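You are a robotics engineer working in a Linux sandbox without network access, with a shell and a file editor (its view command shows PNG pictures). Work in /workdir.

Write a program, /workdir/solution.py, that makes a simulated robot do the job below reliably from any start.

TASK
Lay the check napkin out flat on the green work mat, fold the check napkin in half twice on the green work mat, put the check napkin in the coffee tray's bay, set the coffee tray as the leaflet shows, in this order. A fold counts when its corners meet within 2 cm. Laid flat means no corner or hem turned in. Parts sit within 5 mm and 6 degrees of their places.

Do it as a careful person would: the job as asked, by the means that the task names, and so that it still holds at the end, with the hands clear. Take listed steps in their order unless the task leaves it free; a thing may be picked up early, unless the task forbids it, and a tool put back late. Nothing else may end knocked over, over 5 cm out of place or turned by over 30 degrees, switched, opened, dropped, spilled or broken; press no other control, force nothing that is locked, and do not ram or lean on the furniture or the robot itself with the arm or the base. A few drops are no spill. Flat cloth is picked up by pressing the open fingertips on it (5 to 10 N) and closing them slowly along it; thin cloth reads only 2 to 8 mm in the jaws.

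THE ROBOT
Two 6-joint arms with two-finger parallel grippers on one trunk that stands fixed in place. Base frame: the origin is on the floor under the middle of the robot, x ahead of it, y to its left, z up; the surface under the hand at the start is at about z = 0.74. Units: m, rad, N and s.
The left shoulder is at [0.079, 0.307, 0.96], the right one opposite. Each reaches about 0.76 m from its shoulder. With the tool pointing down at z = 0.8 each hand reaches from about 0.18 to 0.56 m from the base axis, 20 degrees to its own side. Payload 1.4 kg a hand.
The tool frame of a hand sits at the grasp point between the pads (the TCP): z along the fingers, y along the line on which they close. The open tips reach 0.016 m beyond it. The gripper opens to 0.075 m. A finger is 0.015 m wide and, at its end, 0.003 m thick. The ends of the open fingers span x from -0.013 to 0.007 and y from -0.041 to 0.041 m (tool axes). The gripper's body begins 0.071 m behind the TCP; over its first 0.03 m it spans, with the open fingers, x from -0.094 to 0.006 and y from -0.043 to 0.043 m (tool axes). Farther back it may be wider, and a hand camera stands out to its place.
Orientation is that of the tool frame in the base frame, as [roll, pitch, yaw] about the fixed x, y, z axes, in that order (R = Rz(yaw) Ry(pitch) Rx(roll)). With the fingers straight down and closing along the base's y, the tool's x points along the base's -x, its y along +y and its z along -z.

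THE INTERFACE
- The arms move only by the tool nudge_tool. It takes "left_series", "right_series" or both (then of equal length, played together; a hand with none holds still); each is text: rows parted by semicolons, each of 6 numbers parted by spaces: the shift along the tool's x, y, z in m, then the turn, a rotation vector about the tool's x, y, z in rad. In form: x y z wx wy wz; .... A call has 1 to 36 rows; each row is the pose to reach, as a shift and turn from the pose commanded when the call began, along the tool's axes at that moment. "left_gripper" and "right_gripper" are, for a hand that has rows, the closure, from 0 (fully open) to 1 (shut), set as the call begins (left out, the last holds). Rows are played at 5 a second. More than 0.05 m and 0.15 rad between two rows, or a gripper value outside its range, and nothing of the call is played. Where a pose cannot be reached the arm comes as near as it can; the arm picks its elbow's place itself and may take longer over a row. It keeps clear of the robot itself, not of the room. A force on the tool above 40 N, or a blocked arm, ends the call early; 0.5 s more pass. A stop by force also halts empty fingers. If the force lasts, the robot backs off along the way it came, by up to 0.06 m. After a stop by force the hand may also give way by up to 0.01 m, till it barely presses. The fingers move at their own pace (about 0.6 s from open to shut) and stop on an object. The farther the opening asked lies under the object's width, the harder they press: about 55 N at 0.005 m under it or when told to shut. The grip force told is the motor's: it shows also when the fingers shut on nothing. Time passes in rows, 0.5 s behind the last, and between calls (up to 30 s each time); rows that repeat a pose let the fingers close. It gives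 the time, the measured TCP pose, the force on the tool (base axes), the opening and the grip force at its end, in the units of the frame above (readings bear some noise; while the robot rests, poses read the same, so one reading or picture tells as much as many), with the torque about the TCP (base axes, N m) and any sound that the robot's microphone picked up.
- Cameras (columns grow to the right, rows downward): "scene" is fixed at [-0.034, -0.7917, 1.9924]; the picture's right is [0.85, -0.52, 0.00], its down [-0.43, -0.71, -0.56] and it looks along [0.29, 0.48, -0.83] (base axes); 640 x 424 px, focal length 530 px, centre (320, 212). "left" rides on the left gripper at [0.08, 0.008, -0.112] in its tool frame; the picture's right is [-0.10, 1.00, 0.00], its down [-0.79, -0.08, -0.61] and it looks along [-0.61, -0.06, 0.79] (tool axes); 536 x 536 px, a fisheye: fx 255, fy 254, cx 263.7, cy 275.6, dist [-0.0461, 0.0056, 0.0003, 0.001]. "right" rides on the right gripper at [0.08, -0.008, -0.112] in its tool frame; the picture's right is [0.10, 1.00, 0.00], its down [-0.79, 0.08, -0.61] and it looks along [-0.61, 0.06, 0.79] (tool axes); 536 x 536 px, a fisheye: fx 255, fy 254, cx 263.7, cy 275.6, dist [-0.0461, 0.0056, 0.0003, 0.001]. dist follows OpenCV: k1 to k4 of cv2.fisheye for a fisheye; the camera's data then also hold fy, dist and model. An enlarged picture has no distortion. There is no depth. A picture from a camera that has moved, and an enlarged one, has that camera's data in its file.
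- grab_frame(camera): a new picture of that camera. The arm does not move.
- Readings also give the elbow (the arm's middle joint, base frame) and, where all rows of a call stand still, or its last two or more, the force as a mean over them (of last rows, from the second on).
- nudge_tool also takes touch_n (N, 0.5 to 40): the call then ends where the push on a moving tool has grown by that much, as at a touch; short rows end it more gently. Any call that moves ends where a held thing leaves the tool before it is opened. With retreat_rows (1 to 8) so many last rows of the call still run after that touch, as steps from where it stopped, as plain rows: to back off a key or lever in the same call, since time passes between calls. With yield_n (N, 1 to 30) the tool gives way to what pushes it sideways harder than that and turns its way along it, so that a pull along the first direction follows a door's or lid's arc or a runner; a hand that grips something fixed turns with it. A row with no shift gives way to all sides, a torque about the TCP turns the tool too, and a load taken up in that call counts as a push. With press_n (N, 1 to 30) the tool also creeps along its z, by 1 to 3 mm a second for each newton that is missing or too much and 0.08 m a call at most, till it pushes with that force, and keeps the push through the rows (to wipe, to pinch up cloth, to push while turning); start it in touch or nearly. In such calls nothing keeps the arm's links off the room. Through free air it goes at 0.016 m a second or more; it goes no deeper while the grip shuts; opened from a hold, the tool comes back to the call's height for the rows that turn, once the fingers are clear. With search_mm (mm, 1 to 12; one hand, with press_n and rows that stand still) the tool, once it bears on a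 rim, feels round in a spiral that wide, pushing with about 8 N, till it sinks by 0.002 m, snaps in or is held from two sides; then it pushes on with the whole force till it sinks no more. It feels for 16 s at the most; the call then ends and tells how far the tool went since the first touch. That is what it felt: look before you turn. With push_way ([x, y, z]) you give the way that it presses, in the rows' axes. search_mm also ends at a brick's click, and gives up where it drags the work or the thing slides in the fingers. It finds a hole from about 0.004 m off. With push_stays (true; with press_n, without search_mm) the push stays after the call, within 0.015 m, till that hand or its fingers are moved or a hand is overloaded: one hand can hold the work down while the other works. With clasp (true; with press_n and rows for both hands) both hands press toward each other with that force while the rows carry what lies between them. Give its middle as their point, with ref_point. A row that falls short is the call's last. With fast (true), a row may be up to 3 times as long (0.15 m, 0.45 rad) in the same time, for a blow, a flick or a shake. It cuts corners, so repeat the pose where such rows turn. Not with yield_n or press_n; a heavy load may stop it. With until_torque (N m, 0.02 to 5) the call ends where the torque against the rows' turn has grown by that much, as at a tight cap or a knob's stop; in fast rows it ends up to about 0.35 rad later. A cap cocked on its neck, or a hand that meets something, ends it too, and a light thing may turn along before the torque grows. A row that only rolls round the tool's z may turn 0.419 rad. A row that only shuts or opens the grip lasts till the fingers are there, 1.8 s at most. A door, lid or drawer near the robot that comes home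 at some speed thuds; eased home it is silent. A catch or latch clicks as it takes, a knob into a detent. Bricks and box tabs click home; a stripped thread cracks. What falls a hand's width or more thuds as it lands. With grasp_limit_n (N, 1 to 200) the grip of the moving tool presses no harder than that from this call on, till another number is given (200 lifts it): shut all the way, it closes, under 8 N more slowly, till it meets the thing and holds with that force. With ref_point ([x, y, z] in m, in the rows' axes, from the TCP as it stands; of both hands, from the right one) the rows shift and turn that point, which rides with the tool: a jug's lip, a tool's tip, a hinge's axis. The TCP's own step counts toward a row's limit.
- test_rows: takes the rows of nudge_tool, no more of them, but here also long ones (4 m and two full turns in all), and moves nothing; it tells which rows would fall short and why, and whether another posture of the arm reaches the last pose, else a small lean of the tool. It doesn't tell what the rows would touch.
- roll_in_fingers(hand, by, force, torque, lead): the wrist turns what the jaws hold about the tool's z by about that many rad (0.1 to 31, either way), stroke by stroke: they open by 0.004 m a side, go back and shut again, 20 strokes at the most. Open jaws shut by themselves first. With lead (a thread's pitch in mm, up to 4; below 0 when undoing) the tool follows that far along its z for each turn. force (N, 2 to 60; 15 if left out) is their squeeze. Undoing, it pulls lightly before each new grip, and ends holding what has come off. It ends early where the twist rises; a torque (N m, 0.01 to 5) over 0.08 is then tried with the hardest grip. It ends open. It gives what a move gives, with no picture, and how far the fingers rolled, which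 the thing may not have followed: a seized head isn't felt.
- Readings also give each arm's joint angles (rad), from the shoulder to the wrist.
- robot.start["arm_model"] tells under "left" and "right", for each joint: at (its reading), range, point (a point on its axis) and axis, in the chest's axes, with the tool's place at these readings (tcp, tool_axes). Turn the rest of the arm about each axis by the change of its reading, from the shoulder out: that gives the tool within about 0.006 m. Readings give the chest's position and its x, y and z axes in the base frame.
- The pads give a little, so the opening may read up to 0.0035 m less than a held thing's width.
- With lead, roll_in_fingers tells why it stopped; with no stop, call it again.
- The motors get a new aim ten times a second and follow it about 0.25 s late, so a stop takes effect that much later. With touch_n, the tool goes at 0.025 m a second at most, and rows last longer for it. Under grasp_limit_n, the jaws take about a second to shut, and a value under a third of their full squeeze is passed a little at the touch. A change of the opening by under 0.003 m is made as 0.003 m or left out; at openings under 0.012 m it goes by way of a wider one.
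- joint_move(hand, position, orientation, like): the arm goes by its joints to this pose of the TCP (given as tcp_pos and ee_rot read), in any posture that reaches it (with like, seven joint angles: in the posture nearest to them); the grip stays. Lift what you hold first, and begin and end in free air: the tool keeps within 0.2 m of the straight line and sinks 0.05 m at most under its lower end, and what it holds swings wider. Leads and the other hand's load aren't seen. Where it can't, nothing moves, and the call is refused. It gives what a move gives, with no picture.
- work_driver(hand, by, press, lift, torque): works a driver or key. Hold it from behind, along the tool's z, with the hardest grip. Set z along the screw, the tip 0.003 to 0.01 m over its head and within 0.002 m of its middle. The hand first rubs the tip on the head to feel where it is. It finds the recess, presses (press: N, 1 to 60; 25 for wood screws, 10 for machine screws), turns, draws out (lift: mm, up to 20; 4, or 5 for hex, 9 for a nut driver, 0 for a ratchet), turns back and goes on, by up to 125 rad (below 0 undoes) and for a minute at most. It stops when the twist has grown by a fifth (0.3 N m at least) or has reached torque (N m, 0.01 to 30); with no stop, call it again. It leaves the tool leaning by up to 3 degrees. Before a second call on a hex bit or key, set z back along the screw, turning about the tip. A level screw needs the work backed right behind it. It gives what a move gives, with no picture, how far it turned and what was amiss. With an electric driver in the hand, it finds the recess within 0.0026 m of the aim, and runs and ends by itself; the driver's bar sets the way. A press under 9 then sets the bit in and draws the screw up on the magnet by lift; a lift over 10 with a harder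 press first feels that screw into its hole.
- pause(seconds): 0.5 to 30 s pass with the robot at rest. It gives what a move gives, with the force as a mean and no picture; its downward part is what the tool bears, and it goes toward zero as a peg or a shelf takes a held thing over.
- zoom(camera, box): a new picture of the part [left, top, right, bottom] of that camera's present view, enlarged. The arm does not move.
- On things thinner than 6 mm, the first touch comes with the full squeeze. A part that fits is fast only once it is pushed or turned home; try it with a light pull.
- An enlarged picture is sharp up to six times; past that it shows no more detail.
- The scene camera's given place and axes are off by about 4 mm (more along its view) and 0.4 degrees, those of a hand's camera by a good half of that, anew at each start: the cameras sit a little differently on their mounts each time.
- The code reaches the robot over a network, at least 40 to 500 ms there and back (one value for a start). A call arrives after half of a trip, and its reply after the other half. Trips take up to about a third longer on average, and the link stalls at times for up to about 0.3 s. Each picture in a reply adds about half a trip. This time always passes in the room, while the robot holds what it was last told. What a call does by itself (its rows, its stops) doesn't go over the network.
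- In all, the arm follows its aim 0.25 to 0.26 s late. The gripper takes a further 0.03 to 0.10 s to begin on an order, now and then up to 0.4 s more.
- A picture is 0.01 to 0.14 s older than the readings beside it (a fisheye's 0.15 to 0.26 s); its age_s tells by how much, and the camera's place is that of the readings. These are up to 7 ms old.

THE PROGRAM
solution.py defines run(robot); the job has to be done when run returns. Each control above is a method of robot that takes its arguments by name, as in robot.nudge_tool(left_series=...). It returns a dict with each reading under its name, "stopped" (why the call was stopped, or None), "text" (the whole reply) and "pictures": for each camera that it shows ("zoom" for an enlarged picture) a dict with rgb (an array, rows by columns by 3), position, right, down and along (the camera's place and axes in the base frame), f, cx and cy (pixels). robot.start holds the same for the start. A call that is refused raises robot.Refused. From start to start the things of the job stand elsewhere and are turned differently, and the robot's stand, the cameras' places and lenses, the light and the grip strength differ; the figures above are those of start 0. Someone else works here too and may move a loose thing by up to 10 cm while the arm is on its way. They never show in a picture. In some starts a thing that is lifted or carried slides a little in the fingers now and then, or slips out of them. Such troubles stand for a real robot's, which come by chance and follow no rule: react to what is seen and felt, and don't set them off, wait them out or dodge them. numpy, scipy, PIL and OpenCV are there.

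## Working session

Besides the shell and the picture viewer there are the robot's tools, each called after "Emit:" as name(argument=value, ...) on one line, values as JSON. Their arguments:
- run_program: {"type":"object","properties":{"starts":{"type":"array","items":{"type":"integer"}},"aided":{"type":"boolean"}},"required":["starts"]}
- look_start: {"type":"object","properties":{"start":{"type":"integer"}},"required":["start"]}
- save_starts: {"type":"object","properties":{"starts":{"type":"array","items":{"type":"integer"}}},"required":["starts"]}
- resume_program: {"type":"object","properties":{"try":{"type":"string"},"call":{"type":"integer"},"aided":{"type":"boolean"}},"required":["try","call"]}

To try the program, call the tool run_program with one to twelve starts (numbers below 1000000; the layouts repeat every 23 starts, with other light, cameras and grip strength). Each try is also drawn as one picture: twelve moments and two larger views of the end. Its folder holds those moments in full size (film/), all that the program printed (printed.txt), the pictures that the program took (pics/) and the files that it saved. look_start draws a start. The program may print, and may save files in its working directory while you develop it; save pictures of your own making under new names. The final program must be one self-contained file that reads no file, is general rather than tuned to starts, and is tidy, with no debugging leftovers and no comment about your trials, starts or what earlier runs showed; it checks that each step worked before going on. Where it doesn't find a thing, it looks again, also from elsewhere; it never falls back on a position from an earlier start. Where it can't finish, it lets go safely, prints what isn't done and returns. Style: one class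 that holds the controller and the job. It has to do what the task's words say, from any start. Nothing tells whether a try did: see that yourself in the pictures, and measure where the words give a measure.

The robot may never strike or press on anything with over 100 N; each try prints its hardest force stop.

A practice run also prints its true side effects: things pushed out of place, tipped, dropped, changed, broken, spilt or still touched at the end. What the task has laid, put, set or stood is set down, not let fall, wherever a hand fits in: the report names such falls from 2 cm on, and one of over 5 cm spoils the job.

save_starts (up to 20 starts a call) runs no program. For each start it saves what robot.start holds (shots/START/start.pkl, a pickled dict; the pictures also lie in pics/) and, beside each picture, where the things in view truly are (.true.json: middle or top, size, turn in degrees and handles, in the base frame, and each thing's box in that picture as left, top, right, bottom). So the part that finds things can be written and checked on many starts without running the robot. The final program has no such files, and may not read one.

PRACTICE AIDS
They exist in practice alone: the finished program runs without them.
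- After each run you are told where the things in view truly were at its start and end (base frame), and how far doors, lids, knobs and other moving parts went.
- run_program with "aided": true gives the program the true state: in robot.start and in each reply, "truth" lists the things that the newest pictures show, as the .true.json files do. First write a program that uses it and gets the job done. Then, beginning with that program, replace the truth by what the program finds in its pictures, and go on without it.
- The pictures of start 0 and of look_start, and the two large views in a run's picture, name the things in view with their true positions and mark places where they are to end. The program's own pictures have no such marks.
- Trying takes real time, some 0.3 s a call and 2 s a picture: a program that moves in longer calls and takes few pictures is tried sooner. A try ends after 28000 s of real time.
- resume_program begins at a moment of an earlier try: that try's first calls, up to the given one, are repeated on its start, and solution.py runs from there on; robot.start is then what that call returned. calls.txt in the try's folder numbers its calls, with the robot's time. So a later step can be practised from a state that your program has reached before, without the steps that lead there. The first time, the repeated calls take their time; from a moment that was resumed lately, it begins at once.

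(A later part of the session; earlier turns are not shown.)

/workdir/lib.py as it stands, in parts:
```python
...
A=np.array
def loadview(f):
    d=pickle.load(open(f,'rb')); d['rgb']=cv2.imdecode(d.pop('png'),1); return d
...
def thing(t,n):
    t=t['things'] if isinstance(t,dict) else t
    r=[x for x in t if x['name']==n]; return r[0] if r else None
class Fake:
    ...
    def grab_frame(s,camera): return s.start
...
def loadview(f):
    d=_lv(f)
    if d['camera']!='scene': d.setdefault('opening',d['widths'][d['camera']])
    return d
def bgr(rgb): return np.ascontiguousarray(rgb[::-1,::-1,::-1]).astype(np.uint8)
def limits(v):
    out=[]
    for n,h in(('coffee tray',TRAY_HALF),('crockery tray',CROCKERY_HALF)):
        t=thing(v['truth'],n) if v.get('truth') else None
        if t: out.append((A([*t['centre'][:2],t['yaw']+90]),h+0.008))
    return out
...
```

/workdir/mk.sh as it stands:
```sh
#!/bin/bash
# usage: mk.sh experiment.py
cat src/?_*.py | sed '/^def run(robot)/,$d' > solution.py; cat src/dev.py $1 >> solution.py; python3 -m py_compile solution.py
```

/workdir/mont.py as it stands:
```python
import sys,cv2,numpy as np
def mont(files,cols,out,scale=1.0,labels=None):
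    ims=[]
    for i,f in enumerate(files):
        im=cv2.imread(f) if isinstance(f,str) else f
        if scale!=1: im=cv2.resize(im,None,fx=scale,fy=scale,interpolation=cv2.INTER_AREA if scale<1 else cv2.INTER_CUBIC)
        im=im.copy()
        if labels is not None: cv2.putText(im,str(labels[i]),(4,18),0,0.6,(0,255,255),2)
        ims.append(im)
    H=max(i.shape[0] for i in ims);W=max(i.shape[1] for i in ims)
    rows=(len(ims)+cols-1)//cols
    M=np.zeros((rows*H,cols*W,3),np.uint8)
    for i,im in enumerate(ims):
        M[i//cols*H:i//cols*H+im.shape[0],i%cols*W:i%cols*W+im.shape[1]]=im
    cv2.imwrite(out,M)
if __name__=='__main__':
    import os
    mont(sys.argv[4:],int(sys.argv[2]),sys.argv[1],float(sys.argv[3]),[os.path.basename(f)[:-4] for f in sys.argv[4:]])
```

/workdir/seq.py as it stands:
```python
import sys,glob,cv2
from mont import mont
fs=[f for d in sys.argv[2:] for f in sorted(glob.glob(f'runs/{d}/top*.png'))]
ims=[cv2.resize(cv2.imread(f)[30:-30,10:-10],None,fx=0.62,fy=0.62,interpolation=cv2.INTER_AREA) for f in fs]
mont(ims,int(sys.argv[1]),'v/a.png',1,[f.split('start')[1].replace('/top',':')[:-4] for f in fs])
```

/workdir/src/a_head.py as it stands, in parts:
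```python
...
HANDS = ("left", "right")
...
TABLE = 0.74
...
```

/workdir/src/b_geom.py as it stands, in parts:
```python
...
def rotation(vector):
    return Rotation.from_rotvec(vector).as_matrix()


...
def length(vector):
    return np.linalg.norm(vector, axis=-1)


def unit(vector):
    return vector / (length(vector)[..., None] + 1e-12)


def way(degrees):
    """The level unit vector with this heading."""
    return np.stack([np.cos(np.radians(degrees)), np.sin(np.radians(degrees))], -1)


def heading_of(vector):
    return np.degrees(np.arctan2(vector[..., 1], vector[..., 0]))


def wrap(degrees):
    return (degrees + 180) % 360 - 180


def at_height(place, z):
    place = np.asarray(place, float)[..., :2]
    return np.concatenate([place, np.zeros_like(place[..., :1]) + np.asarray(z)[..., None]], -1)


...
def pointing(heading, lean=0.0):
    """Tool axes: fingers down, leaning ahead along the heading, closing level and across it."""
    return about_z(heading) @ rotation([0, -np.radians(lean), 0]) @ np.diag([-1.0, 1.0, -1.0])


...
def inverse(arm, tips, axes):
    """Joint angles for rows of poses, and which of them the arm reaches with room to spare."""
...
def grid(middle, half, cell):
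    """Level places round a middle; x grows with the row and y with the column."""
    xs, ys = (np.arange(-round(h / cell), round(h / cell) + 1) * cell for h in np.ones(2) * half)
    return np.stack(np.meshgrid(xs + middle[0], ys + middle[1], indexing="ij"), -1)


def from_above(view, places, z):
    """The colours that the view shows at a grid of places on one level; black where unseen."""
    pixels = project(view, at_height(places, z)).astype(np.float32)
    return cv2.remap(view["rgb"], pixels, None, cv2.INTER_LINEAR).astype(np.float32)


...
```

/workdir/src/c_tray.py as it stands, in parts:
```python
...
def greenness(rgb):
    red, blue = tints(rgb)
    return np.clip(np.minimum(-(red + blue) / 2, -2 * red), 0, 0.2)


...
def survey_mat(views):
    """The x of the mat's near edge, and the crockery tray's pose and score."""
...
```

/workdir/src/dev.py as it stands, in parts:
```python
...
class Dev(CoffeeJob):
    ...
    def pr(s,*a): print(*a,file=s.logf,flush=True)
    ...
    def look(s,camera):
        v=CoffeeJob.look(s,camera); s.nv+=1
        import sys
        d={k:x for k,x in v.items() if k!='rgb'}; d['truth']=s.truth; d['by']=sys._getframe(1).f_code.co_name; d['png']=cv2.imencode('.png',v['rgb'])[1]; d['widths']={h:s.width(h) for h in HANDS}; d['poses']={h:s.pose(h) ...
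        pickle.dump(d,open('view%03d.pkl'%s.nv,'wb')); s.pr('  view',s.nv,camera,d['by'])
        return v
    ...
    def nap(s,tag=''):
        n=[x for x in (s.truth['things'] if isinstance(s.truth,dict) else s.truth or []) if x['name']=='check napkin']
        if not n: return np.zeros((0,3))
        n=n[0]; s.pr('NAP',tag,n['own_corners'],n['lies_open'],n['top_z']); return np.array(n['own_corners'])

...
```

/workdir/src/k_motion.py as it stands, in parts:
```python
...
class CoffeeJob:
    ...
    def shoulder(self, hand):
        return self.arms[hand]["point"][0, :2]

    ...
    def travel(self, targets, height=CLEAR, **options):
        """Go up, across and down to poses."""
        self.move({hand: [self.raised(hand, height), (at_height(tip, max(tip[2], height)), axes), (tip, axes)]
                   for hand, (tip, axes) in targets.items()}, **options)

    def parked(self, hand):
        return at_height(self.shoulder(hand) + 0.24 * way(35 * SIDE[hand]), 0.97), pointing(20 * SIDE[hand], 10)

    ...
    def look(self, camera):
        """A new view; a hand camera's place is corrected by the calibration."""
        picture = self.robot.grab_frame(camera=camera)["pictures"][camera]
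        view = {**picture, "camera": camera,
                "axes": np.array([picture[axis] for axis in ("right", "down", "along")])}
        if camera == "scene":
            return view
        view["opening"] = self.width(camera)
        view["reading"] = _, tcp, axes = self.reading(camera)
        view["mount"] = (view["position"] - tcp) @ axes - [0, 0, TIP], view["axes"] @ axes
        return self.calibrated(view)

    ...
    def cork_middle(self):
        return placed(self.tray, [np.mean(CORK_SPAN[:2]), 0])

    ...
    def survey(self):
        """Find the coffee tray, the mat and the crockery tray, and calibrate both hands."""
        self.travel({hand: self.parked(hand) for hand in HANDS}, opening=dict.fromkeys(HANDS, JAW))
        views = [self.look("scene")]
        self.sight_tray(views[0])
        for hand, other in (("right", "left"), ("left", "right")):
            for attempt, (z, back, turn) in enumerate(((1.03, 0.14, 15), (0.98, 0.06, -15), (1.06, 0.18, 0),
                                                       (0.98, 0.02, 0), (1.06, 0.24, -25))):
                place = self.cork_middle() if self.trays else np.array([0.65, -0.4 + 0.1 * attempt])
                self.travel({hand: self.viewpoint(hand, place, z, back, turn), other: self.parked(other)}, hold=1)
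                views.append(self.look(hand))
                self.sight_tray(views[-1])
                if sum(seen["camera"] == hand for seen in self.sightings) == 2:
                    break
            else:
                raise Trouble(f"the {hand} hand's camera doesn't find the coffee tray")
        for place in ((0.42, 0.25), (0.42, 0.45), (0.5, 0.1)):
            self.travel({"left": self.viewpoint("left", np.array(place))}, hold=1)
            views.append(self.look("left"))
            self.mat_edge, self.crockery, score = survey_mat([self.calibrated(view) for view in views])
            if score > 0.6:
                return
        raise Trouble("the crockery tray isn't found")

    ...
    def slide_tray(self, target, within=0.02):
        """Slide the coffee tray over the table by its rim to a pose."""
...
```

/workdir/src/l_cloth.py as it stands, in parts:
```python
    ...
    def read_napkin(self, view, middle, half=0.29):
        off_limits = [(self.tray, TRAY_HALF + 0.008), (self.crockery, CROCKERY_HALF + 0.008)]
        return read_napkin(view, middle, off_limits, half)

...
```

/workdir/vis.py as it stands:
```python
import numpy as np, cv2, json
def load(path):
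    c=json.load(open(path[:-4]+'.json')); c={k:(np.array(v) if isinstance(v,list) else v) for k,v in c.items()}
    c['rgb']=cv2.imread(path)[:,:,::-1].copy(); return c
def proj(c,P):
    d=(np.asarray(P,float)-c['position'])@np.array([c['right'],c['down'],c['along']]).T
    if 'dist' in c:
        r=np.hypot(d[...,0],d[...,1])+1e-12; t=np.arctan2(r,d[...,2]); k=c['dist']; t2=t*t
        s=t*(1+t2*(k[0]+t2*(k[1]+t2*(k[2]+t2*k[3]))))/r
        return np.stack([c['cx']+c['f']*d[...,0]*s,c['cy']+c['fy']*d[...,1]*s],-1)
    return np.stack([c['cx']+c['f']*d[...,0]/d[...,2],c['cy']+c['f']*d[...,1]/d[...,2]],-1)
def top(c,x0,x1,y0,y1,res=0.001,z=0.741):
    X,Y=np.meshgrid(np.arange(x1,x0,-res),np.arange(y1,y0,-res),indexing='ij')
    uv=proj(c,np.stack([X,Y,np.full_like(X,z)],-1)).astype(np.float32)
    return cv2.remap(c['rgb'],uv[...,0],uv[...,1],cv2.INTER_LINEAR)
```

View /workdir/v/a.png

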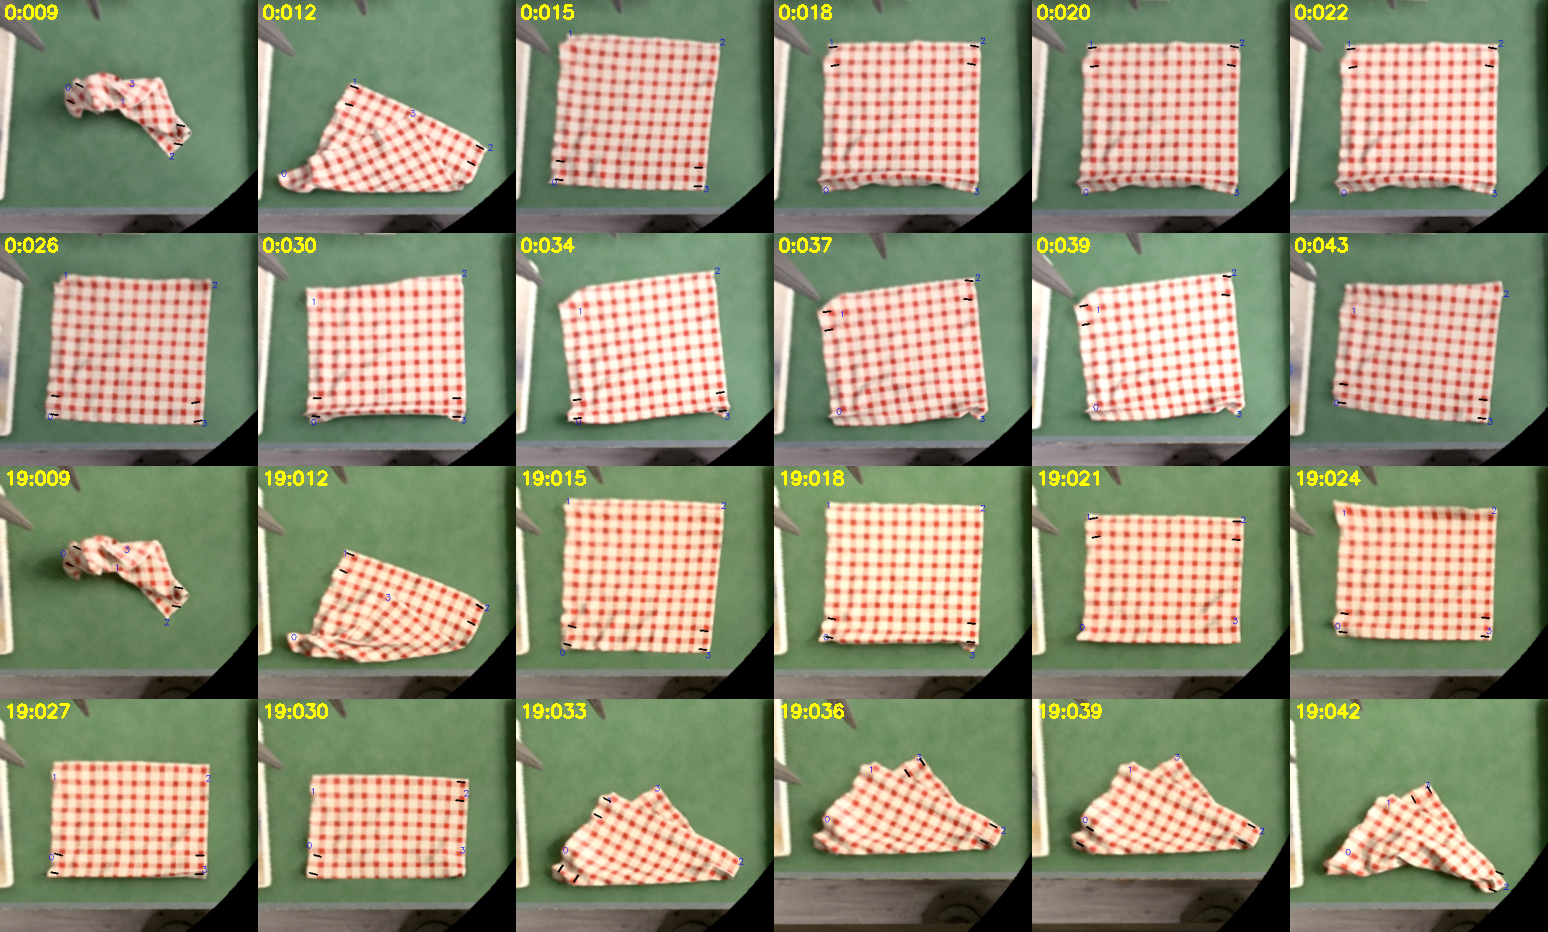

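```bash
cd /workdir && for s in 0 19 11 14; do echo == $s; grep -E "QUAD|NAP look|SPAN|NAP hang" runs/016_start$s/log.txt | head -14 | tail -12| cut -c1-230; done; python3 seq.py 6 016_start11 016_start14
```

```text
== 0
SPAN 0.36046639458408436 0.3551124464414299
NAP hang [[0.459, 0.132, 1.049], [0.423, -0.003, 0.867], [0.453, -0.295, 1.007], [0.445, -0.121, 0.941]] 0.11 1.103
NAP look [[0.334, 0.154, 0.746], [0.532, 0.002, 0.741], [0.39, -0.291, 0.741], [0.464, -0.124, 0.742]] 0.57 0.766
QUAD area 0.62 [[0.297, -0.236], [0.394, -0.289], [0.535, 0.005], [0.298, 0.135]] short [0.008 0.007 0.006 0.003] stray 0.029 sides [0.372 0.11  0.327 0.271] skew -0.096
SPAN 0.33000000000000007 0.31295516487405795
NAP hang [[0.433, 0.118, 0.798], [0.465, 0.085, 1.066], [0.455, -0.232, 1.057], [0.442, -0.194, 0.782]] 0.08 1.087
NAP look [[0.316, 0.127, 0.747], [0.636, 0.092, 0.741], [0.617, -0.234, 0.741], [0.301, -0.2, 0.741]] 0.95 0.753
QUAD area 1.06 [[0.298, -0.194], [0.616, -0.231], [0.637, 0.108], [0.312, 0.132]] short [0.004 0.003 0.013 0.003] stray 0.005 sides [0.326 0.32  0.34  0.326] skew -0.018
SPAN 0.33000000000000007 0.3157152124611627
NAP hang [[0.438, 0.094, 1.057], [0.45, 0.088, 0.791], [0.446, -0.235, 0.78], [0.44, -0.232, 1.054]] 0.08 1.09
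NAP look [[0.298, 0.097, 0.741], [0.617, 0.086, 0.741], [0.619, -0.24, 0.741], [0.296, -0.227, 0.741]] 0.92 0.763
QUAD area 1.01 [[0.315, -0.23], [0.616, -0.236], [0.615, 0.096], [0.305, 0.105]] short [0.001 0.003 0.006 0.002] stray 0.015 sides [0.334 0.301 0.332 0.31 ] skew -0.017
== 19
SPAN 0.3447059526912414 0.33747201777408603
NAP hang [[0.46, 0.193, 1.086], [0.448, 0.108, 0.882], [0.446, -0.194, 1.01], [0.454, 0.019, 0.994]] 0.14 1.112
NAP look [[0.339, 0.221, 0.756], [0.519, 0.111, 0.743], [0.402, -0.193, 0.741], [0.425, 0.018, 0.748]] 0.57 0.773
QUAD area 0.63 [[0.29, -0.114], [0.41, -0.211], [0.531, 0.106], [0.3, 0.216]] short [0.018 0.019 0.004 0.01 ] stray 0.034 sides [0.33  0.154 0.339 0.257] skew -0.115
SPAN 0.33000000000000007 0.3167736858761209
NAP hang [[0.453, 0.183, 0.786], [0.461, 0.191, 1.069], [0.455, -0.141, 1.062], [0.436, -0.114, 0.788]] 0.08 1.091
NAP look [[0.306, 0.198, 0.741], [0.631, 0.186, 0.741], [0.622, -0.148, 0.741], [0.301, -0.115, 0.741]] 0.95 0.751
QUAD area 1.05 [[0.307, -0.119], [0.629, -0.152], [0.638, 0.188], [0.317, 0.199]] short [0.003 0.006 0.005 0.003] stray 0.005 sides [0.318 0.324 0.341 0.321] skew -0.019
SPAN 0.3281735588148226 0.31384703850610546
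NAP hang [[0.45, 0.188, 1.065], [0.455, 0.182, 0.785], [0.441, -0.146, 0.787], [0.443, -0.135, 1.058]] 0.07 1.09
NAP look [[0.34, 0.186, 0.741], [0.623, 0.181, 0.741], [0.617, -0.151, 0.741], [0.301, -0.128, 0.741]] 0.89 0.765
QUAD area 0.98 [[0.33, -0.141], [0.623, -0.154], [0.628, 0.18], [0.329, 0.19]] short [0.001 0.004 0.001 0.002] stray 0.016 sides [0.331 0.294 0.334 0.299] skew -0.013
== 11
SPAN 0.35703262893263443 0.3568931161375499
NAP hang [[0.449, 0.227, 1.089], [0.431, 0.046, 0.818], [0.442, -0.217, 1.015], [0.444, -0.021, 0.926]] 0.14 1.092
NAP look [[0.33, 0.234, 0.764], [0.567, 0.056, 0.744], [0.386, -0.215, 0.741], [0.469, -0.018, 0.745]] 0.61 0.772
QUAD area 0.67 [[0.321, -0.16], [0.402, -0.234], [0.589, 0.042], [0.336, 0.215]] short [0.001 0.008 0.009 0.002] stray 0.039 sides [0.374 0.11  0.333 0.307] skew -0.118
SPAN 0.309822751900195 0.2952571566985677
NAP hang [[0.399, 0.2, 0.792], [0.461, 0.174, 1.059], [0.436, -0.128, 1.076], [0.419, -0.114, 0.793]] 0.13 1.095
NAP look [[0.279, 0.173, 0.741], [0.601, 0.199, 0.743], [0.642, -0.12, 0.741], [0.326, -0.147, 0.741]] 0.94 0.755
QUAD area 1.01 [[0.323, -0.144], [0.638, -0.12], [0.609, 0.198], [0.283, 0.176]] short [0.005 0.003 0.008 0.002] stray 0.011 sides [0.322 0.316 0.319 0.326] skew -0.016
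NAP look [[0.279, 0.173, 0.741], [0.601, 0.199, 0.743], [0.642, -0.12, 0.741], [0.326, -0.147, 0.741]] 0.94 0.755
QUAD area 1.05 [[0.333, -0.161], [0.654, -0.136], [0.624, 0.189], [0.293, 0.165]] short [0.005 0.003 0.009 0.003] stray 0.010 sides [0.328 0.322 0.326 0.332] skew -0.014
SPAN 0.33000000000000007 0.3192280258706446
NAP hang [[0.441, 0.186, 1.056], [0.455, 0.165, 0.786], [0.441, -0.16, 0.797], [0.438, -0.144, 1.07]] 0.08 1.093
== 14
SPAN 0.3610236829993274 0.3574065320889927
NAP hang [[0.493, 0.218, 1.076], [0.471, 0.053, 0.842], [0.493, -0.224, 1.004], [0.491, -0.051, 0.929]] 0.11 1.095
NAP look [[0.374, 0.223, 0.759], [0.562, 0.035, 0.741], [0.437, -0.227, 0.741], [0.514, -0.058, 0.746]] 0.6 0.76
QUAD area 0.65 [[0.345, -0.278], [0.48, -0.149], [0.601, 0.066], [0.353, 0.224]] short [0.099 0.002 0.024 0.003] stray 0.035 sides [0.503 0.187 0.246 0.294] skew 0.035
SPAN 0.27184728373615036 0.2592820931288543
NAP hang [[0.41, 0.191, 0.796], [0.499, 0.132, 1.044], [0.506, -0.118, 1.059], [0.481, -0.094, 0.777]] 0.11 1.086
NAP look [[0.329, 0.206, 0.743], [0.636, 0.154, 0.741], [0.665, -0.12, 0.741], [0.339, -0.124, 0.741]] 0.93 0.758
QUAD area 1.03 [[0.337, -0.11], [0.654, -0.11], [0.655, 0.205], [0.321, 0.222]] short [0.001 0.004 0.015 0.005] stray 0.019 sides [0.332 0.317 0.315 0.334] skew -0.023
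SPAN 0.33000000000000007 0.3147287103512266
NAP hang [[0.494, 0.185, 1.069], [0.477, 0.151, 0.796], [0.488, -0.146, 0.783], [0.491, -0.146, 1.054]] 0.07 1.089
NAP look [[0.389, 0.184, 0.744], [0.661, 0.17, 0.741], [0.667, -0.154, 0.741], [0.38, -0.146, 0.741]] 0.88 0.766
QUAD area 0.97 [[0.37, -0.139], [0.657, -0.143], [0.667, 0.185], [0.36, 0.196]] short [0.001 0.005 0.011 0.013] stray 0.008 sides [0.336 0.287 0.328 0.307] skew -0.011
```

View /workdir/v/a.png

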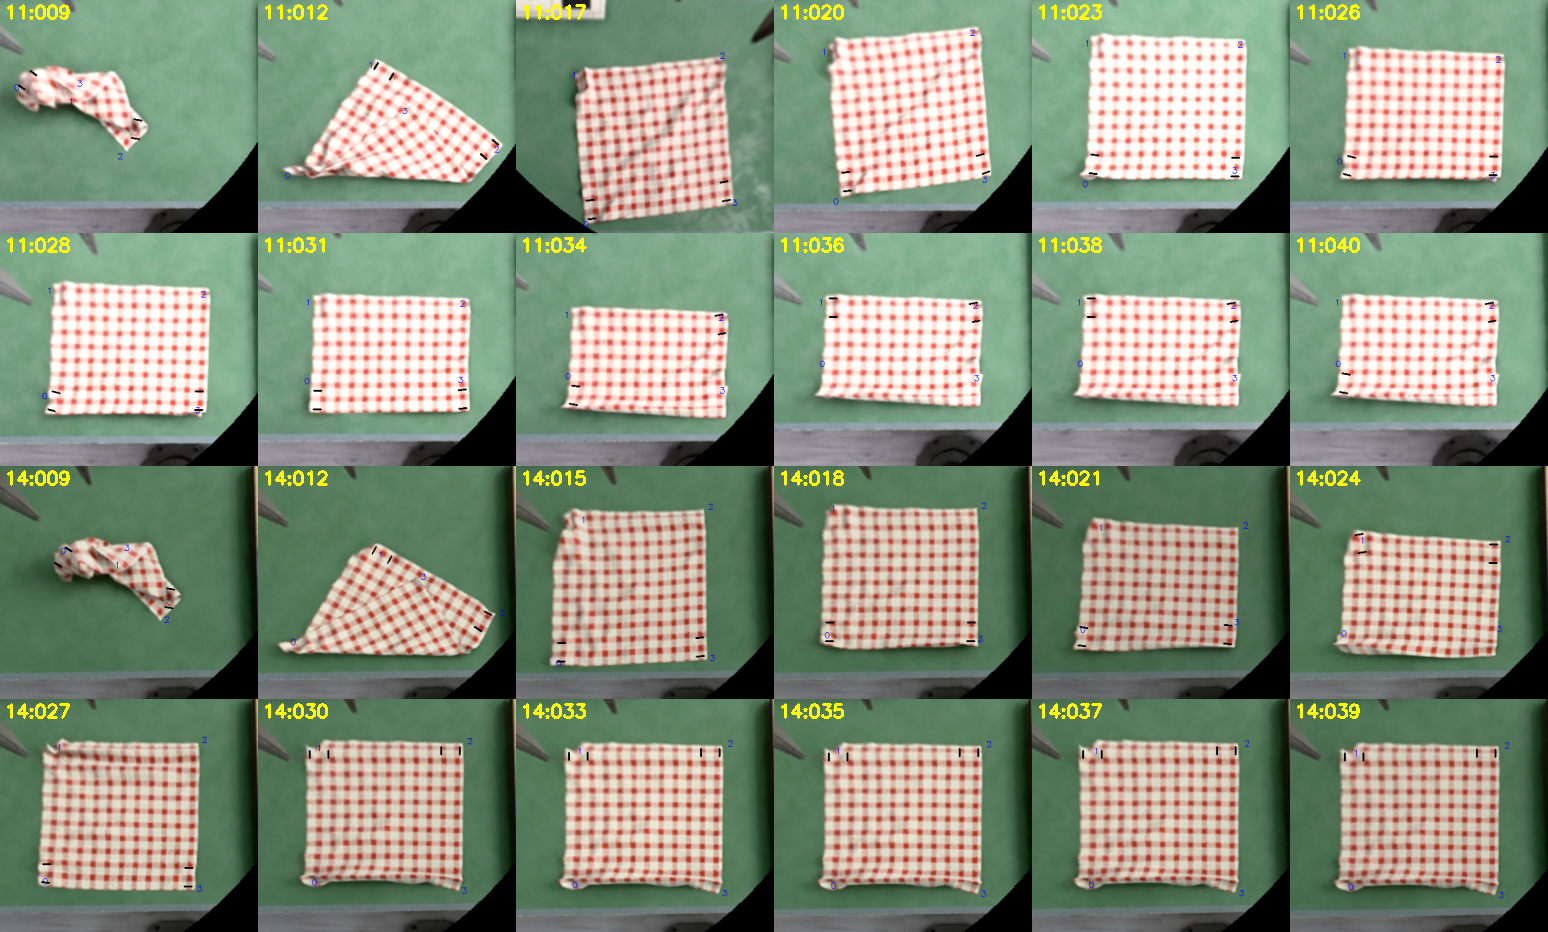

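```bash
cd /workdir && cat > cz.py <<'E'
from lib import *
import sys
ims=[]
for f in sys.argv[2:]:
    f,cs=f.split('/'); v=loadview('runs/'+f.replace(':','/view')+'.pkl'); C=A(thing(v['truth'],'check napkin')['own_corners'])
    for c in cs:
        p=C[int(c),:2]; p=p+0.025*unit(C.mean(0)[:2]-p); im=bgr(from_above(v,grid(p,0.06,0.0005),TABLE+0.002))
        for i,q in enumerate(C): cv2.circle(im,tuple(int(x) for x in 120-(q[:2]-p)[::-1]/0.0005),3,(255,0,0),-1)
        cv2.putText(im,f.split('start')[1]+'/'+c+' z%d'%round((C[int(c),2]-.74)*1000),(3,15),0,0.5,(0,255,255),1); ims.append(im)
mont(ims,int(sys.argv[1]),'v/a.png')
E
python3 cz.py 6 016_start0:015/12 016_start19:015/12 016_start11:020/12 016_start14:015/12 016_start19:021/03 016_start19:024/03; for s in 0 14; do grep -E "TROUB|FAILED" runs/016_start$s/log.txt | cut -c1-300; done; grep -E "TROUB" runs/016_start19/log.txt | cut -c1-300;  grep -E "SIGHT" runs/016_start0/log.txt; grep -E "plan" runs/016_start14/log.txt | sed -n 1,8p | cut -c1-260
```

```text
FAILED the napkin has moved
FAILED the napkin has moved
TROUBLE an arm fell short [('right hand out of reach, approached as far as the arm can', "row 1 (row 1: the arm can't take that pose from this posture; short by 0.0 m and 0.052 rad)")]
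FAILED an arm fell short
FAILED a pinch came up empty
FAILED the napkin has moved
FAILED the napkin has moved
FAILED the napkin has moved
FAILED the napkin has moved
FAILED the napkin has moved
FAILED the napkin has moved
TROUBLE an arm fell short [('left hand out of reach, approached as far as the arm can', 'row 3 (row 3: the arm would meet the other arm; short by 0.012 m and 0.0 rad)')]
TROUBLE an arm fell short [('left hand out of reach, approached as far as the arm can', 'row 1 (row 1: the arm would meet the other arm; short by 0.018 m and 0.052 rad)'), ('right hand out of reach, approached as far as the arm can', 'row 1 (row 1: the arm would meet the other arm; short by 0.008 m 
SIGHT scene [ 0.5724 -0.3435 15.1421] 1 [array([0., 0., 0., 0., 0., 0.]), array([0., 0., 0., 0., 0., 0.])] cpu 0.2
SIGHT right [ 0.5698 -0.3436 15.1483] 1 [array([0., 0., 0., 0., 0., 0.]), array([ 1.8, -0.1,  0.4,  0.9,  0.1, -1.1])] cpu 0.4
SIGHT right [ 0.5693 -0.3442 15.1678] 1 [array([0., 0., 0., 0., 0., 0.]), array([ 1.9, -0. ,  0.3,  1.2,  0.1, -1.7])] cpu 0.2
SIGHT left [ 0.5684 -0.3458 15.2404] 1 [array([ 4.8,  1.4,  2.2, -0.3,  1.3, -1.2]), array([ 1.9,  0.2,  0.3,  0.7, -0.4, -1.8])] cpu 0.5
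SIGHT left [ 0.5672 -0.3461 15.4695] 1 [array([ 3.6,  0.6,  1.6, -0.1,  3.7, -6.4]), array([ 1.9, -0. ,  0.1, -0.8, -1.4, -1.8])] cpu 0.3
SIGHT right [ 0.5664 -0.3462 15.3268] 1 [array([ 3.6,  0.5,  1.5, -0.2,  3.8, -6.4]), array([ 1.9,  0.1,  0.2, -1.4, -1.7, -0.1])] cpu 0.3
SIGHT right [ 0.5076 -0.4885  1.2467] 2 [array([ 3.6,  0.5,  1.5, -0.2,  3.9, -6.4]), array([ 1.9,  0.1,  0.3, -1.3, -1.9, -0.7])] cpu 0.3
  plan -143 -0.215 {'left': array([0.5645, 0.178 ]), 'right': array([ 0.4665, -0.09  ])} [(69, array([0.556, 0.16 ]), 56, 20), (50, array([ 0.469, -0.07 ]), 84, 0)]
  plan -147 -0.222 {'left': array([0.5845, 0.162 ]), 'right': array([ 0.4665, -0.09  ])} [(69, array([0.569, 0.149]), 40, 20), (50, array([ 0.469, -0.07 ]), 84, 0)]
  plan -144 -0.224 {'left': array([0.5305, 0.178 ]), 'right': array([ 0.4665, -0.09  ])} [(57, array([0.54, 0.16]), -63, 10), (50, array([ 0.469, -0.07 ]), 84, 0)]
  plan -153 -0.235 {'left': array([0.5645, 0.178 ]), 'right': array([ 0.4225, -0.046 ])} [(69, array([0.556, 0.16 ]), 56, 20), (50, array([ 0.442, -0.047]), -3, 0)]
  plan -154 -0.236 {'left': array([0.5845, 0.162 ]), 'right': array([ 0.4225, -0.046 ])} [(69, array([0.569, 0.149]), 40, 20), (50, array([ 0.442, -0.047]), -3, 0)]
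  plan -157 -0.251 {'left': array([0.5065, 0.156 ]), 'right': array([ 0.4665, -0.09  ])} [(57, array([0.525, 0.148]), -22, 10), (50, array([ 0.469, -0.07 ]), 84, 0)]
  plan 167 0.357 {'left': array([0.5845, 0.046 ]), 'right': array([ 0.4345, -0.212 ])} [(37, array([0.561, 0.032]), -30, 25), (1, array([ 0.419, -0.188]), 58, 0)]
  plan 211 0.424 {'left': array([0.3265, 0.222 ]), 'right': array([ 0.3405, -0.112 ])} [(1, array([0.353, 0.202]), -92, 0), (0, array([ 0.365, -0.1  ]), 92, 0)]
```

View /workdir/v/a.png

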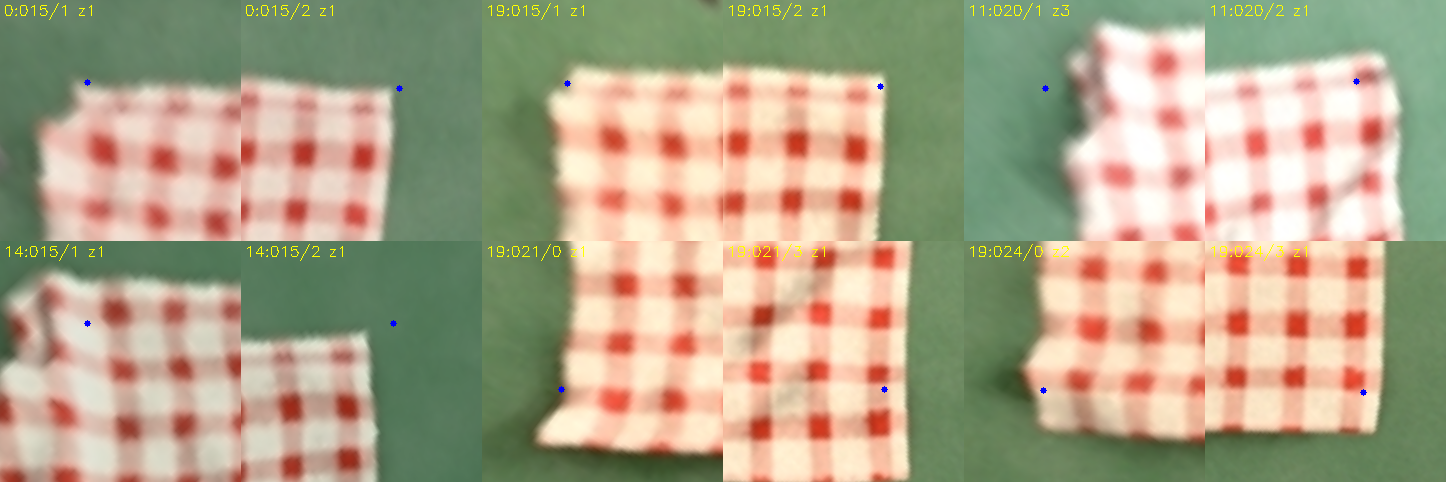

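```bash
cd /workdir && cat > t15.py <<'E'
from lib import *
import sys
# compare rectified corners with the truth in overview and hover views of nearly flat states
for d in sys.argv[1:]:
    for f in sorted(glob.glob(f'runs/{d}/view*.pkl')):
        v=loadview(f); t=thing(v['truth'],'check napkin') if v['truth'] else None
        if v['camera']=='scene' or not t or t['lies_open']<0.88 or v['by'] not in('pinch','find_napkin'): continue
        C=A(t['own_corners'])[:,:2]; n=read_napkin(v,C.mean(0),limits(v)); out=[]
        for c in C:
            o=unit(c-C.mean(0)); near=length(n['outline']-c)<0.05
            if near.any():
                i=np.where(near,n['outline']@o,-9).argmax(); out.append('   cut  ' if n['cut'][i] else '%4d%4d'%tuple(1000*(n['outline'][i]-c)))
            else: out.append('   --   ')
        tip,ax=v['hand']; print(d[4:],f[-7:-4],v['camera'][0],v['by'][:4],tip.round(2),'hd %4d'%(heading_of(ax[:,1])-90),'|'.join(out))
E
python3 t15.py 016_start0 016_start19 016_start11 016_start14 | head -70; grep SIGHT runs/016_start11/log.txt | tail -1; grep SIGHT runs/016_start14/log.txt | tail -1; grep SIGHT runs/016_start19/log.txt | tail -1
```

```text
start0 015 r find [ 0.35 -0.13  1.04] hd   30    1   5|  -2   2|  -3   6|   0   6
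start0 016 l pinc [0.34 0.12 0.84] hd  -94    1  -8| -12  -5| -27  -1|   --   
start0 017 r pinc [ 0.33 -0.19  0.84] hd   87    --   | -18  26|  -5   6|   0   6
start0 018 r find [ 0.35 -0.13  1.04] hd   30    0   6|  -3   3|  -5   4|   0   4
start0 019 l pinc [0.58 0.08 0.83] hd  -83    cut  |   6 -11|   4   0|  -8   4
start0 020 r find [ 0.36 -0.13  1.04] hd   30    1   6|  -3   5|  -3   6|   1   4
start0 021 l pinc [0.59 0.08 0.84] hd  -83    cut  |  10 -14|   8  -9|  -8  -2
start0 022 r find [ 0.36 -0.13  1.04] hd   30    0   6|  -1   3|  -1   6|   1   6
start0 023 l pinc [0.58 0.08 0.84] hd  -83    cut  |  -1  -3|  -1  22|  -6  11
start0 024 r pinc [ 0.59 -0.22  0.84] hd   80   -6  23|   0   5|   0  -1|   cut  
start0 025 r find [ 0.35 -0.14  1.02] hd   30    0   8| -13  23|  18  10|   0   6
start0 026 r find [ 0.35 -0.13  1.06] hd   31   -1   6| -15  21|  10   8|   0   6
start0 027 l pinc [0.34 0.11 0.84] hd  -94    2  -5|  -9  -6|   8 -27|   --   
start0 028 r pinc [ 0.32 -0.21  0.82] hd  -82    --   |   --   |  28  -1|  -2   6
start0 033 r find [ 0.34 -0.14  1.02] hd   30    4  21|   cut  |  -1   8|   2   2
start0 034 r find [ 0.34 -0.13  1.06] hd   32    4  19|  15  45|   0   8|   2   2
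start0 035 l pinc [0.33 0.1  0.84] hd  -87    4 -13|   9  19| -19   8|   --   
start0 036 r pinc [ 0.34 -0.22  0.82] hd  -81    --   |   --   |  -1   4|   0   0
start19 015 r find [ 0.36 -0.06  1.04] hd   38    9  -1|   8  -5|   5   0|   8   0
start19 016 l pinc [0.34 0.18 0.84] hd   76    1   0| -10  -3|   --   |   --   
start19 017 r pinc [ 0.33 -0.11  0.84] hd   86    --   |  -8   4|  -3  -1|   4  -2
start19 018 r find [ 0.36 -0.06  1.04] hd   38   -7  13|   7  -3|   3  -1|   9  -2
start19 019 l pinc [0.36 0.17 0.84] hd   81  -17  10|  -8  -3|   --   |   --   
start19 020 r pinc [ 0.35 -0.13  0.84] hd   87    --   |   1  -5|   0  -5|   5  -4
start11 015 r find [ 0.36 -0.06  1.03] hd   38   33  23|  39  29|  48   0|  31   3
start11 016 r find [ 0.39 -0.04  1.08] hd   37   15 -16|  15 -18|  12 -11|   cut  
start11 017 l find [0.41 0.11 1.06] hd  -29    1   0|   1  -4|  -4   2|   2   3
start11 018 l pinc [0.31 0.16 0.84] hd  -83    3  -6|   0 -10| -22 -11|   --   
start11 019 r pinc [ 0.35 -0.13  0.84] hd -262    --   |  25   5|  24  -7|  14 -10
start11 020 r find [ 0.37 -0.05  1.04] hd   39   13 -14|  13 -12|  12 -11|  12 -12
start11 021 l pinc [0.32 0.15 0.84] hd  -84    3  -6|  -2 -10| -20 -13|   --   
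start11 022 r pinc [ 0.36 -0.14  0.84] hd  -72    --   |   --   |  14  -3|   2  -4
start11 023 r find [ 0.36 -0.06  1.04] hd   39   21   3|  15 -10|   7 -11| -15 -14
start11 024 l pinc [0.36 0.17 0.84] hd  -96    5  -6|   0  -8| -10 -17|   --   
start11 025 r pinc [ 0.35 -0.14  0.84] hd   88    --   |  27   5|  23 -11| -13 -14
start14 015 r find [ 0.4  -0.05  1.04] hd   35    0  17|  14  35|  -6  16|   0  12
start14 016 l pinc [0.35 0.2  0.84] hd  -92    0   5|  20  17| -26  -3|   --   
start14 017 r pinc [ 0.36 -0.1   0.84] hd -267    --   |  18  31| -14  16|   0  14
start14 018 r find [ 0.4  -0.05  1.04] hd   36  -10  13|  -6  15|  -6  15| -11   5
start14 019 l pinc [0.4  0.18 0.84] hd   87  -14  -2|  -2   0|   --   |   --   
start14 020 r pinc [ 0.4  -0.13  0.84] hd   88    --   |   7   0| -12  11| -15   9
start14 027 r find [ 0.4  -0.05  1.04] hd   36   -1  13|   3  23|  -7  14|   0  11
start14 028 l pinc [0.38 0.2  0.84] hd  -93   -3   5| -10  15| -33  -5|   --   
start14 029 r pinc [ 0.37 -0.11  0.84] hd   88    --   |   7  35| -15  14|   0  13
start14 030 r find [ 0.4  -0.05  1.04] hd   35    6  26|   3  25|  -6  15|   0  11
start14 031 l pinc [0.63 0.17 0.84] hd    0    --   |   1  -2|   4  -8|   --   
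start14 032 r pinc [ 0.64 -0.11  0.84] hd    0    --   |  13  43|   4   3|   --   
start14 033 r find [ 0.4  -0.05  1.04] hd   35    4  28|   5  27|  -6  17|   0  13
start14 034 l pinc [0.63 0.17 0.84] hd    0    --   |   1  -2|   4  -8|   --   
start14 035 r find [ 0.4  -0.05  1.04] hd   36    4  28|   3  27|  -6  17|   0  13
start14 036 l pinc [0.63 0.17 0.84] hd    0    --   |  -5  -2|  -2   0|   --   
start14 037 r find [ 0.4  -0.05  1.04] hd   36    6  32|   9  33|   0  19|   2  13
start14 038 l pinc [0.64 0.17 0.84] hd    0    --   |   1  -4|   4  -8|   --   
start14 039 r find [ 0.4  -0.06  1.04] hd   36    2  28|   5  31|  -4  17|   2  11
start14 040 l pinc [0.63 0.17 0.84] hd    0    --   |   3  -4|   6 -10|   --   
SIGHT right [ 0.4957 -0.4003  1.3986] 2 [array([ 2. , -1.2,  1.6, -2.6, -0. , -3.1]), array([-6.2,  0.5,  3.1,  3.5, -2.6,  6.4])] cpu 0.3
SIGHT right [ 0.5497 -0.389   1.4242] 2 [array([-0.4,  1.5, -2.7, -1.6,  1.2,  1.9]), array([ 2.9,  0.1,  0.6,  0.3,  1.6, -3.9])] cpu 0.3
SIGHT right [ 0.506  -0.3983  1.2664] 2 [array([ 0.5,  1.5,  2.4, -0.6,  1.2, -0.1]), array([-2.2,  1.7, -2.2,  3.5, -2.4,  3.7])] cpu 0.4
```

```bash
cd /workdir && cat > e8.py <<'E'
def run(robot):
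    j=Dev(robot); j.survey(); rng=np.random.default_rng(1)
    def views(hand,n):
        other='left' if hand=='right' else 'right'; k=0
        while k<n:
            c=j.cork_middle(); h=rng.uniform(-110,110); lean=rng.uniform(0,35); z=rng.uniform(0.83,1.05)
            tip=at_height(c-way(h)*((z-0.76)*rng.uniform(0.1,0.9)-0.03)+rng.normal(0,0.03,2),z); ax=pointing(h,lean)
            if rng.random()<0.3: ax=rotation(np.radians(rng.uniform(-30,30))*at_height(way(h),0.))@ax
            if tip[0]>0.62 or not inverse(j.arms[hand],tip,ax)[1][0] or abs(wrap(h-heading_of(tip[:2]-j.shoulder(hand))))>100: continue
            try: j.travel({hand:(tip,ax),other:j.parked(other)},height=0.9,hold=2)
            except Trouble as e: j.pr(e); k+=0.2; continue
            j.look(hand); k+=1
    views('right',8)
    j.slide_tray(A([j.mat_edge+0.06,-0.28,0.]) if 0 else A([j.mat_edge+0.14,-0.28,60.]))
    views('right',12); views('left',8)
E
./mk.sh e8.py; cat t6.py | head -60
```

```text
exec(open('core1.py').read())
from vis import load,proj
from scipy.optimize import least_squares
np.set_printoptions(precision=1,suppress=True)
D=pickle.load(open('cal.pkl','rb'))
for st in D:
    class R: start=pickle.load(open(f'shots/{st}/start.pkl','rb'))
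    b=B(R)
    for h in HANDS:
        V=[v for v in D[st] if v['h']==h]
        if len(V)<3: continue
        for mode in('joints','joints+t','joints+mount','joints+mount+t'):
            def res(x,per=False):
                out=[]
                for v in V:
                    q=A(v['r'][h+'_joint angles'])[J6]; p,Q=fk(b.ch[h],A([q,q+x[:6]]))[:2]; c=dict(v['c']); dR=Q[1]@Q[0].T
                    Rm=Q[1]@rv(x[6:9])@Q[1].T
                    c['position']=p[1]+dR@(c['position']-p[0])+Q[1]@x[9:12]+x[14:17]
                    for k in('right','down','along'): c[k]=Rm@dR@c[k]
                    P,e,n=v['obs']; W=P@rv([0,0,np.radians(v['tr']['yaw']+90)+x[12]]).T+np.r_[v['tr']['centre'][:2],0.758+x[13]]
                    out.append(((proj(c,W)-e)*n).sum(1))
                if per: return A([np.sqrt(np.mean(np.minimum(o**2,25))) for o in out])
                m='mount' in mode
                return np.concatenate(out+[3*x[:6]/0.1,3*x[6:9]/(0.004 if m else 1e-5),3*x[9:12]/(0.002 if m else 1e-5),[3*x[12]/0.005,3*x[13]/0.001],3*x[14:]/(0.01 if mode.endswith('+t') else 1e-5)])
            x=least_squares(res,np.zeros(17),loss='soft_l1',x_scale=0.01).x
            print(st,h[0],'%-14s'%mode,'dq',np.degrees(x[:6]),'mount',np.degrees(x[6:9]),x[9:12]*1000,'t',x[14:]*1000,'rms px',res(x,True))
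print()
for st in(7,21):
    class R: start=pickle.load(open(f'shots/{st}/start.pkl','rb'))
    b=B(R); rec=[r for r in pickle.load(open(f'runs/007_start{st}/rec.pkl','rb')) if r['tag']=='fr']; ch=b.ch['right']
    qc=ik(ch,A([r['cmd']['right'][0] for r in rec]),A([r['cmd']['right'][1] for r in rec]))[0]
    qm=ik(ch,A([r['r']['right_tcp_pos'] for r in rec]),Rot.from_euler('xyz',[r['r']['right_ee_rot'] for r in rec]).as_matrix())[0]
    for j in range(6 if st==7 else 3):
        print('j%d cmd'%j,' '.join('%3d'%x for x in np.round((qc[5:,j]-qc[1,j])*1000))); print('   act',' '.join('%3d'%x for x in np.round((qm[5:,j]-qc[1,j])*1000)))
```

```bash
cd /workdir && sed -i 's/j.slide_tray(A(\[j.mat_edge+0.06.*/j.slide_tray(A([j.mat_edge+0.17,-0.14,55.]),0.04)/' e8.py && python3 - <<'E'
s=open('/workdir/src/k_motion.py').read()
s=s.replace('''        picture = self.robot.grab_frame(camera=camera)["pictures"][camera]
''','''        for _ in range(5):
            before = self.reply
            self.reply = self.robot.grab_frame(camera=camera)
            if all(length(np.subtract(before[key], self.reply[key])) < limit for hand in HANDS
                   for key, limit in ((f"{hand}_tcp_pos", 0.0006), (f"{hand}_joint angles", 0.003))):
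                break
        picture = self.reply["pictures"][camera]
''')
s=s.replace('''"""A new view; a hand''','''"""A new view, taken at rest; a hand''')
s=s.replace("if score > 0.6:\n                return","self.pr('MAT',self.mat_edge,self.crockery,score)\n            if score > 0.5:\n                return")
open('/workdir/src/k_motion.py','w').write(s)
E
./mk.sh e8.py; grep -B3 "view 15 " runs/016_start11/log.txt; python3 - <<'E'
from lib import *
V=[loadview(f) for f in sorted(glob.glob('runs/016_start12/view*.pkl'))]
for k in range(6,len(V)+1): print(survey_mat(V[:k]))
P=grid((0.5,0.1),(0.45,0.65),0.005)
mont([bgr(from_above(v,P,TABLE)) for v in V]+[bgr(np.repeat(1200*np.max([greenness(from_above(v,P,TABLE)) for v in V],0)[...,None],3,2))],5,'v/a.png',1.2)
E
```

```text
  let_go<lay c61 t 111.3 369 r [ 0.599 -0.125  0.859] err [6. 0. 4.] F [1.4, -0.4, 0.5] w 0.0397 0.2
  find_napkin<find_napkin c62 t 115.0 374 l [0.257 0.44  0.97 ] err [ 0.  3. -0.] F [0.9, 0.5, 1.2] w 0.0397 0.2
  find_napkin<find_napkin c62 t 115.0 374 r [ 0.362 -0.056  1.031] err [-2. -1. -9.] F [-0.7, -1.6, -1.8] w 0.0397 0.0
  view 15 right find_napkin
(np.float64(0.40750000000000003), array([ 0.45, -0.22,  3.  ]), np.float32(0.48223248))
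(np.float64(0.40750000000000003), array([ 0.45, -0.22,  3.  ]), np.float32(0.4821675))
(np.float64(0.40750000000000003), array([ 0.45, -0.22,  3.  ]), np.float32(0.48166487))
```

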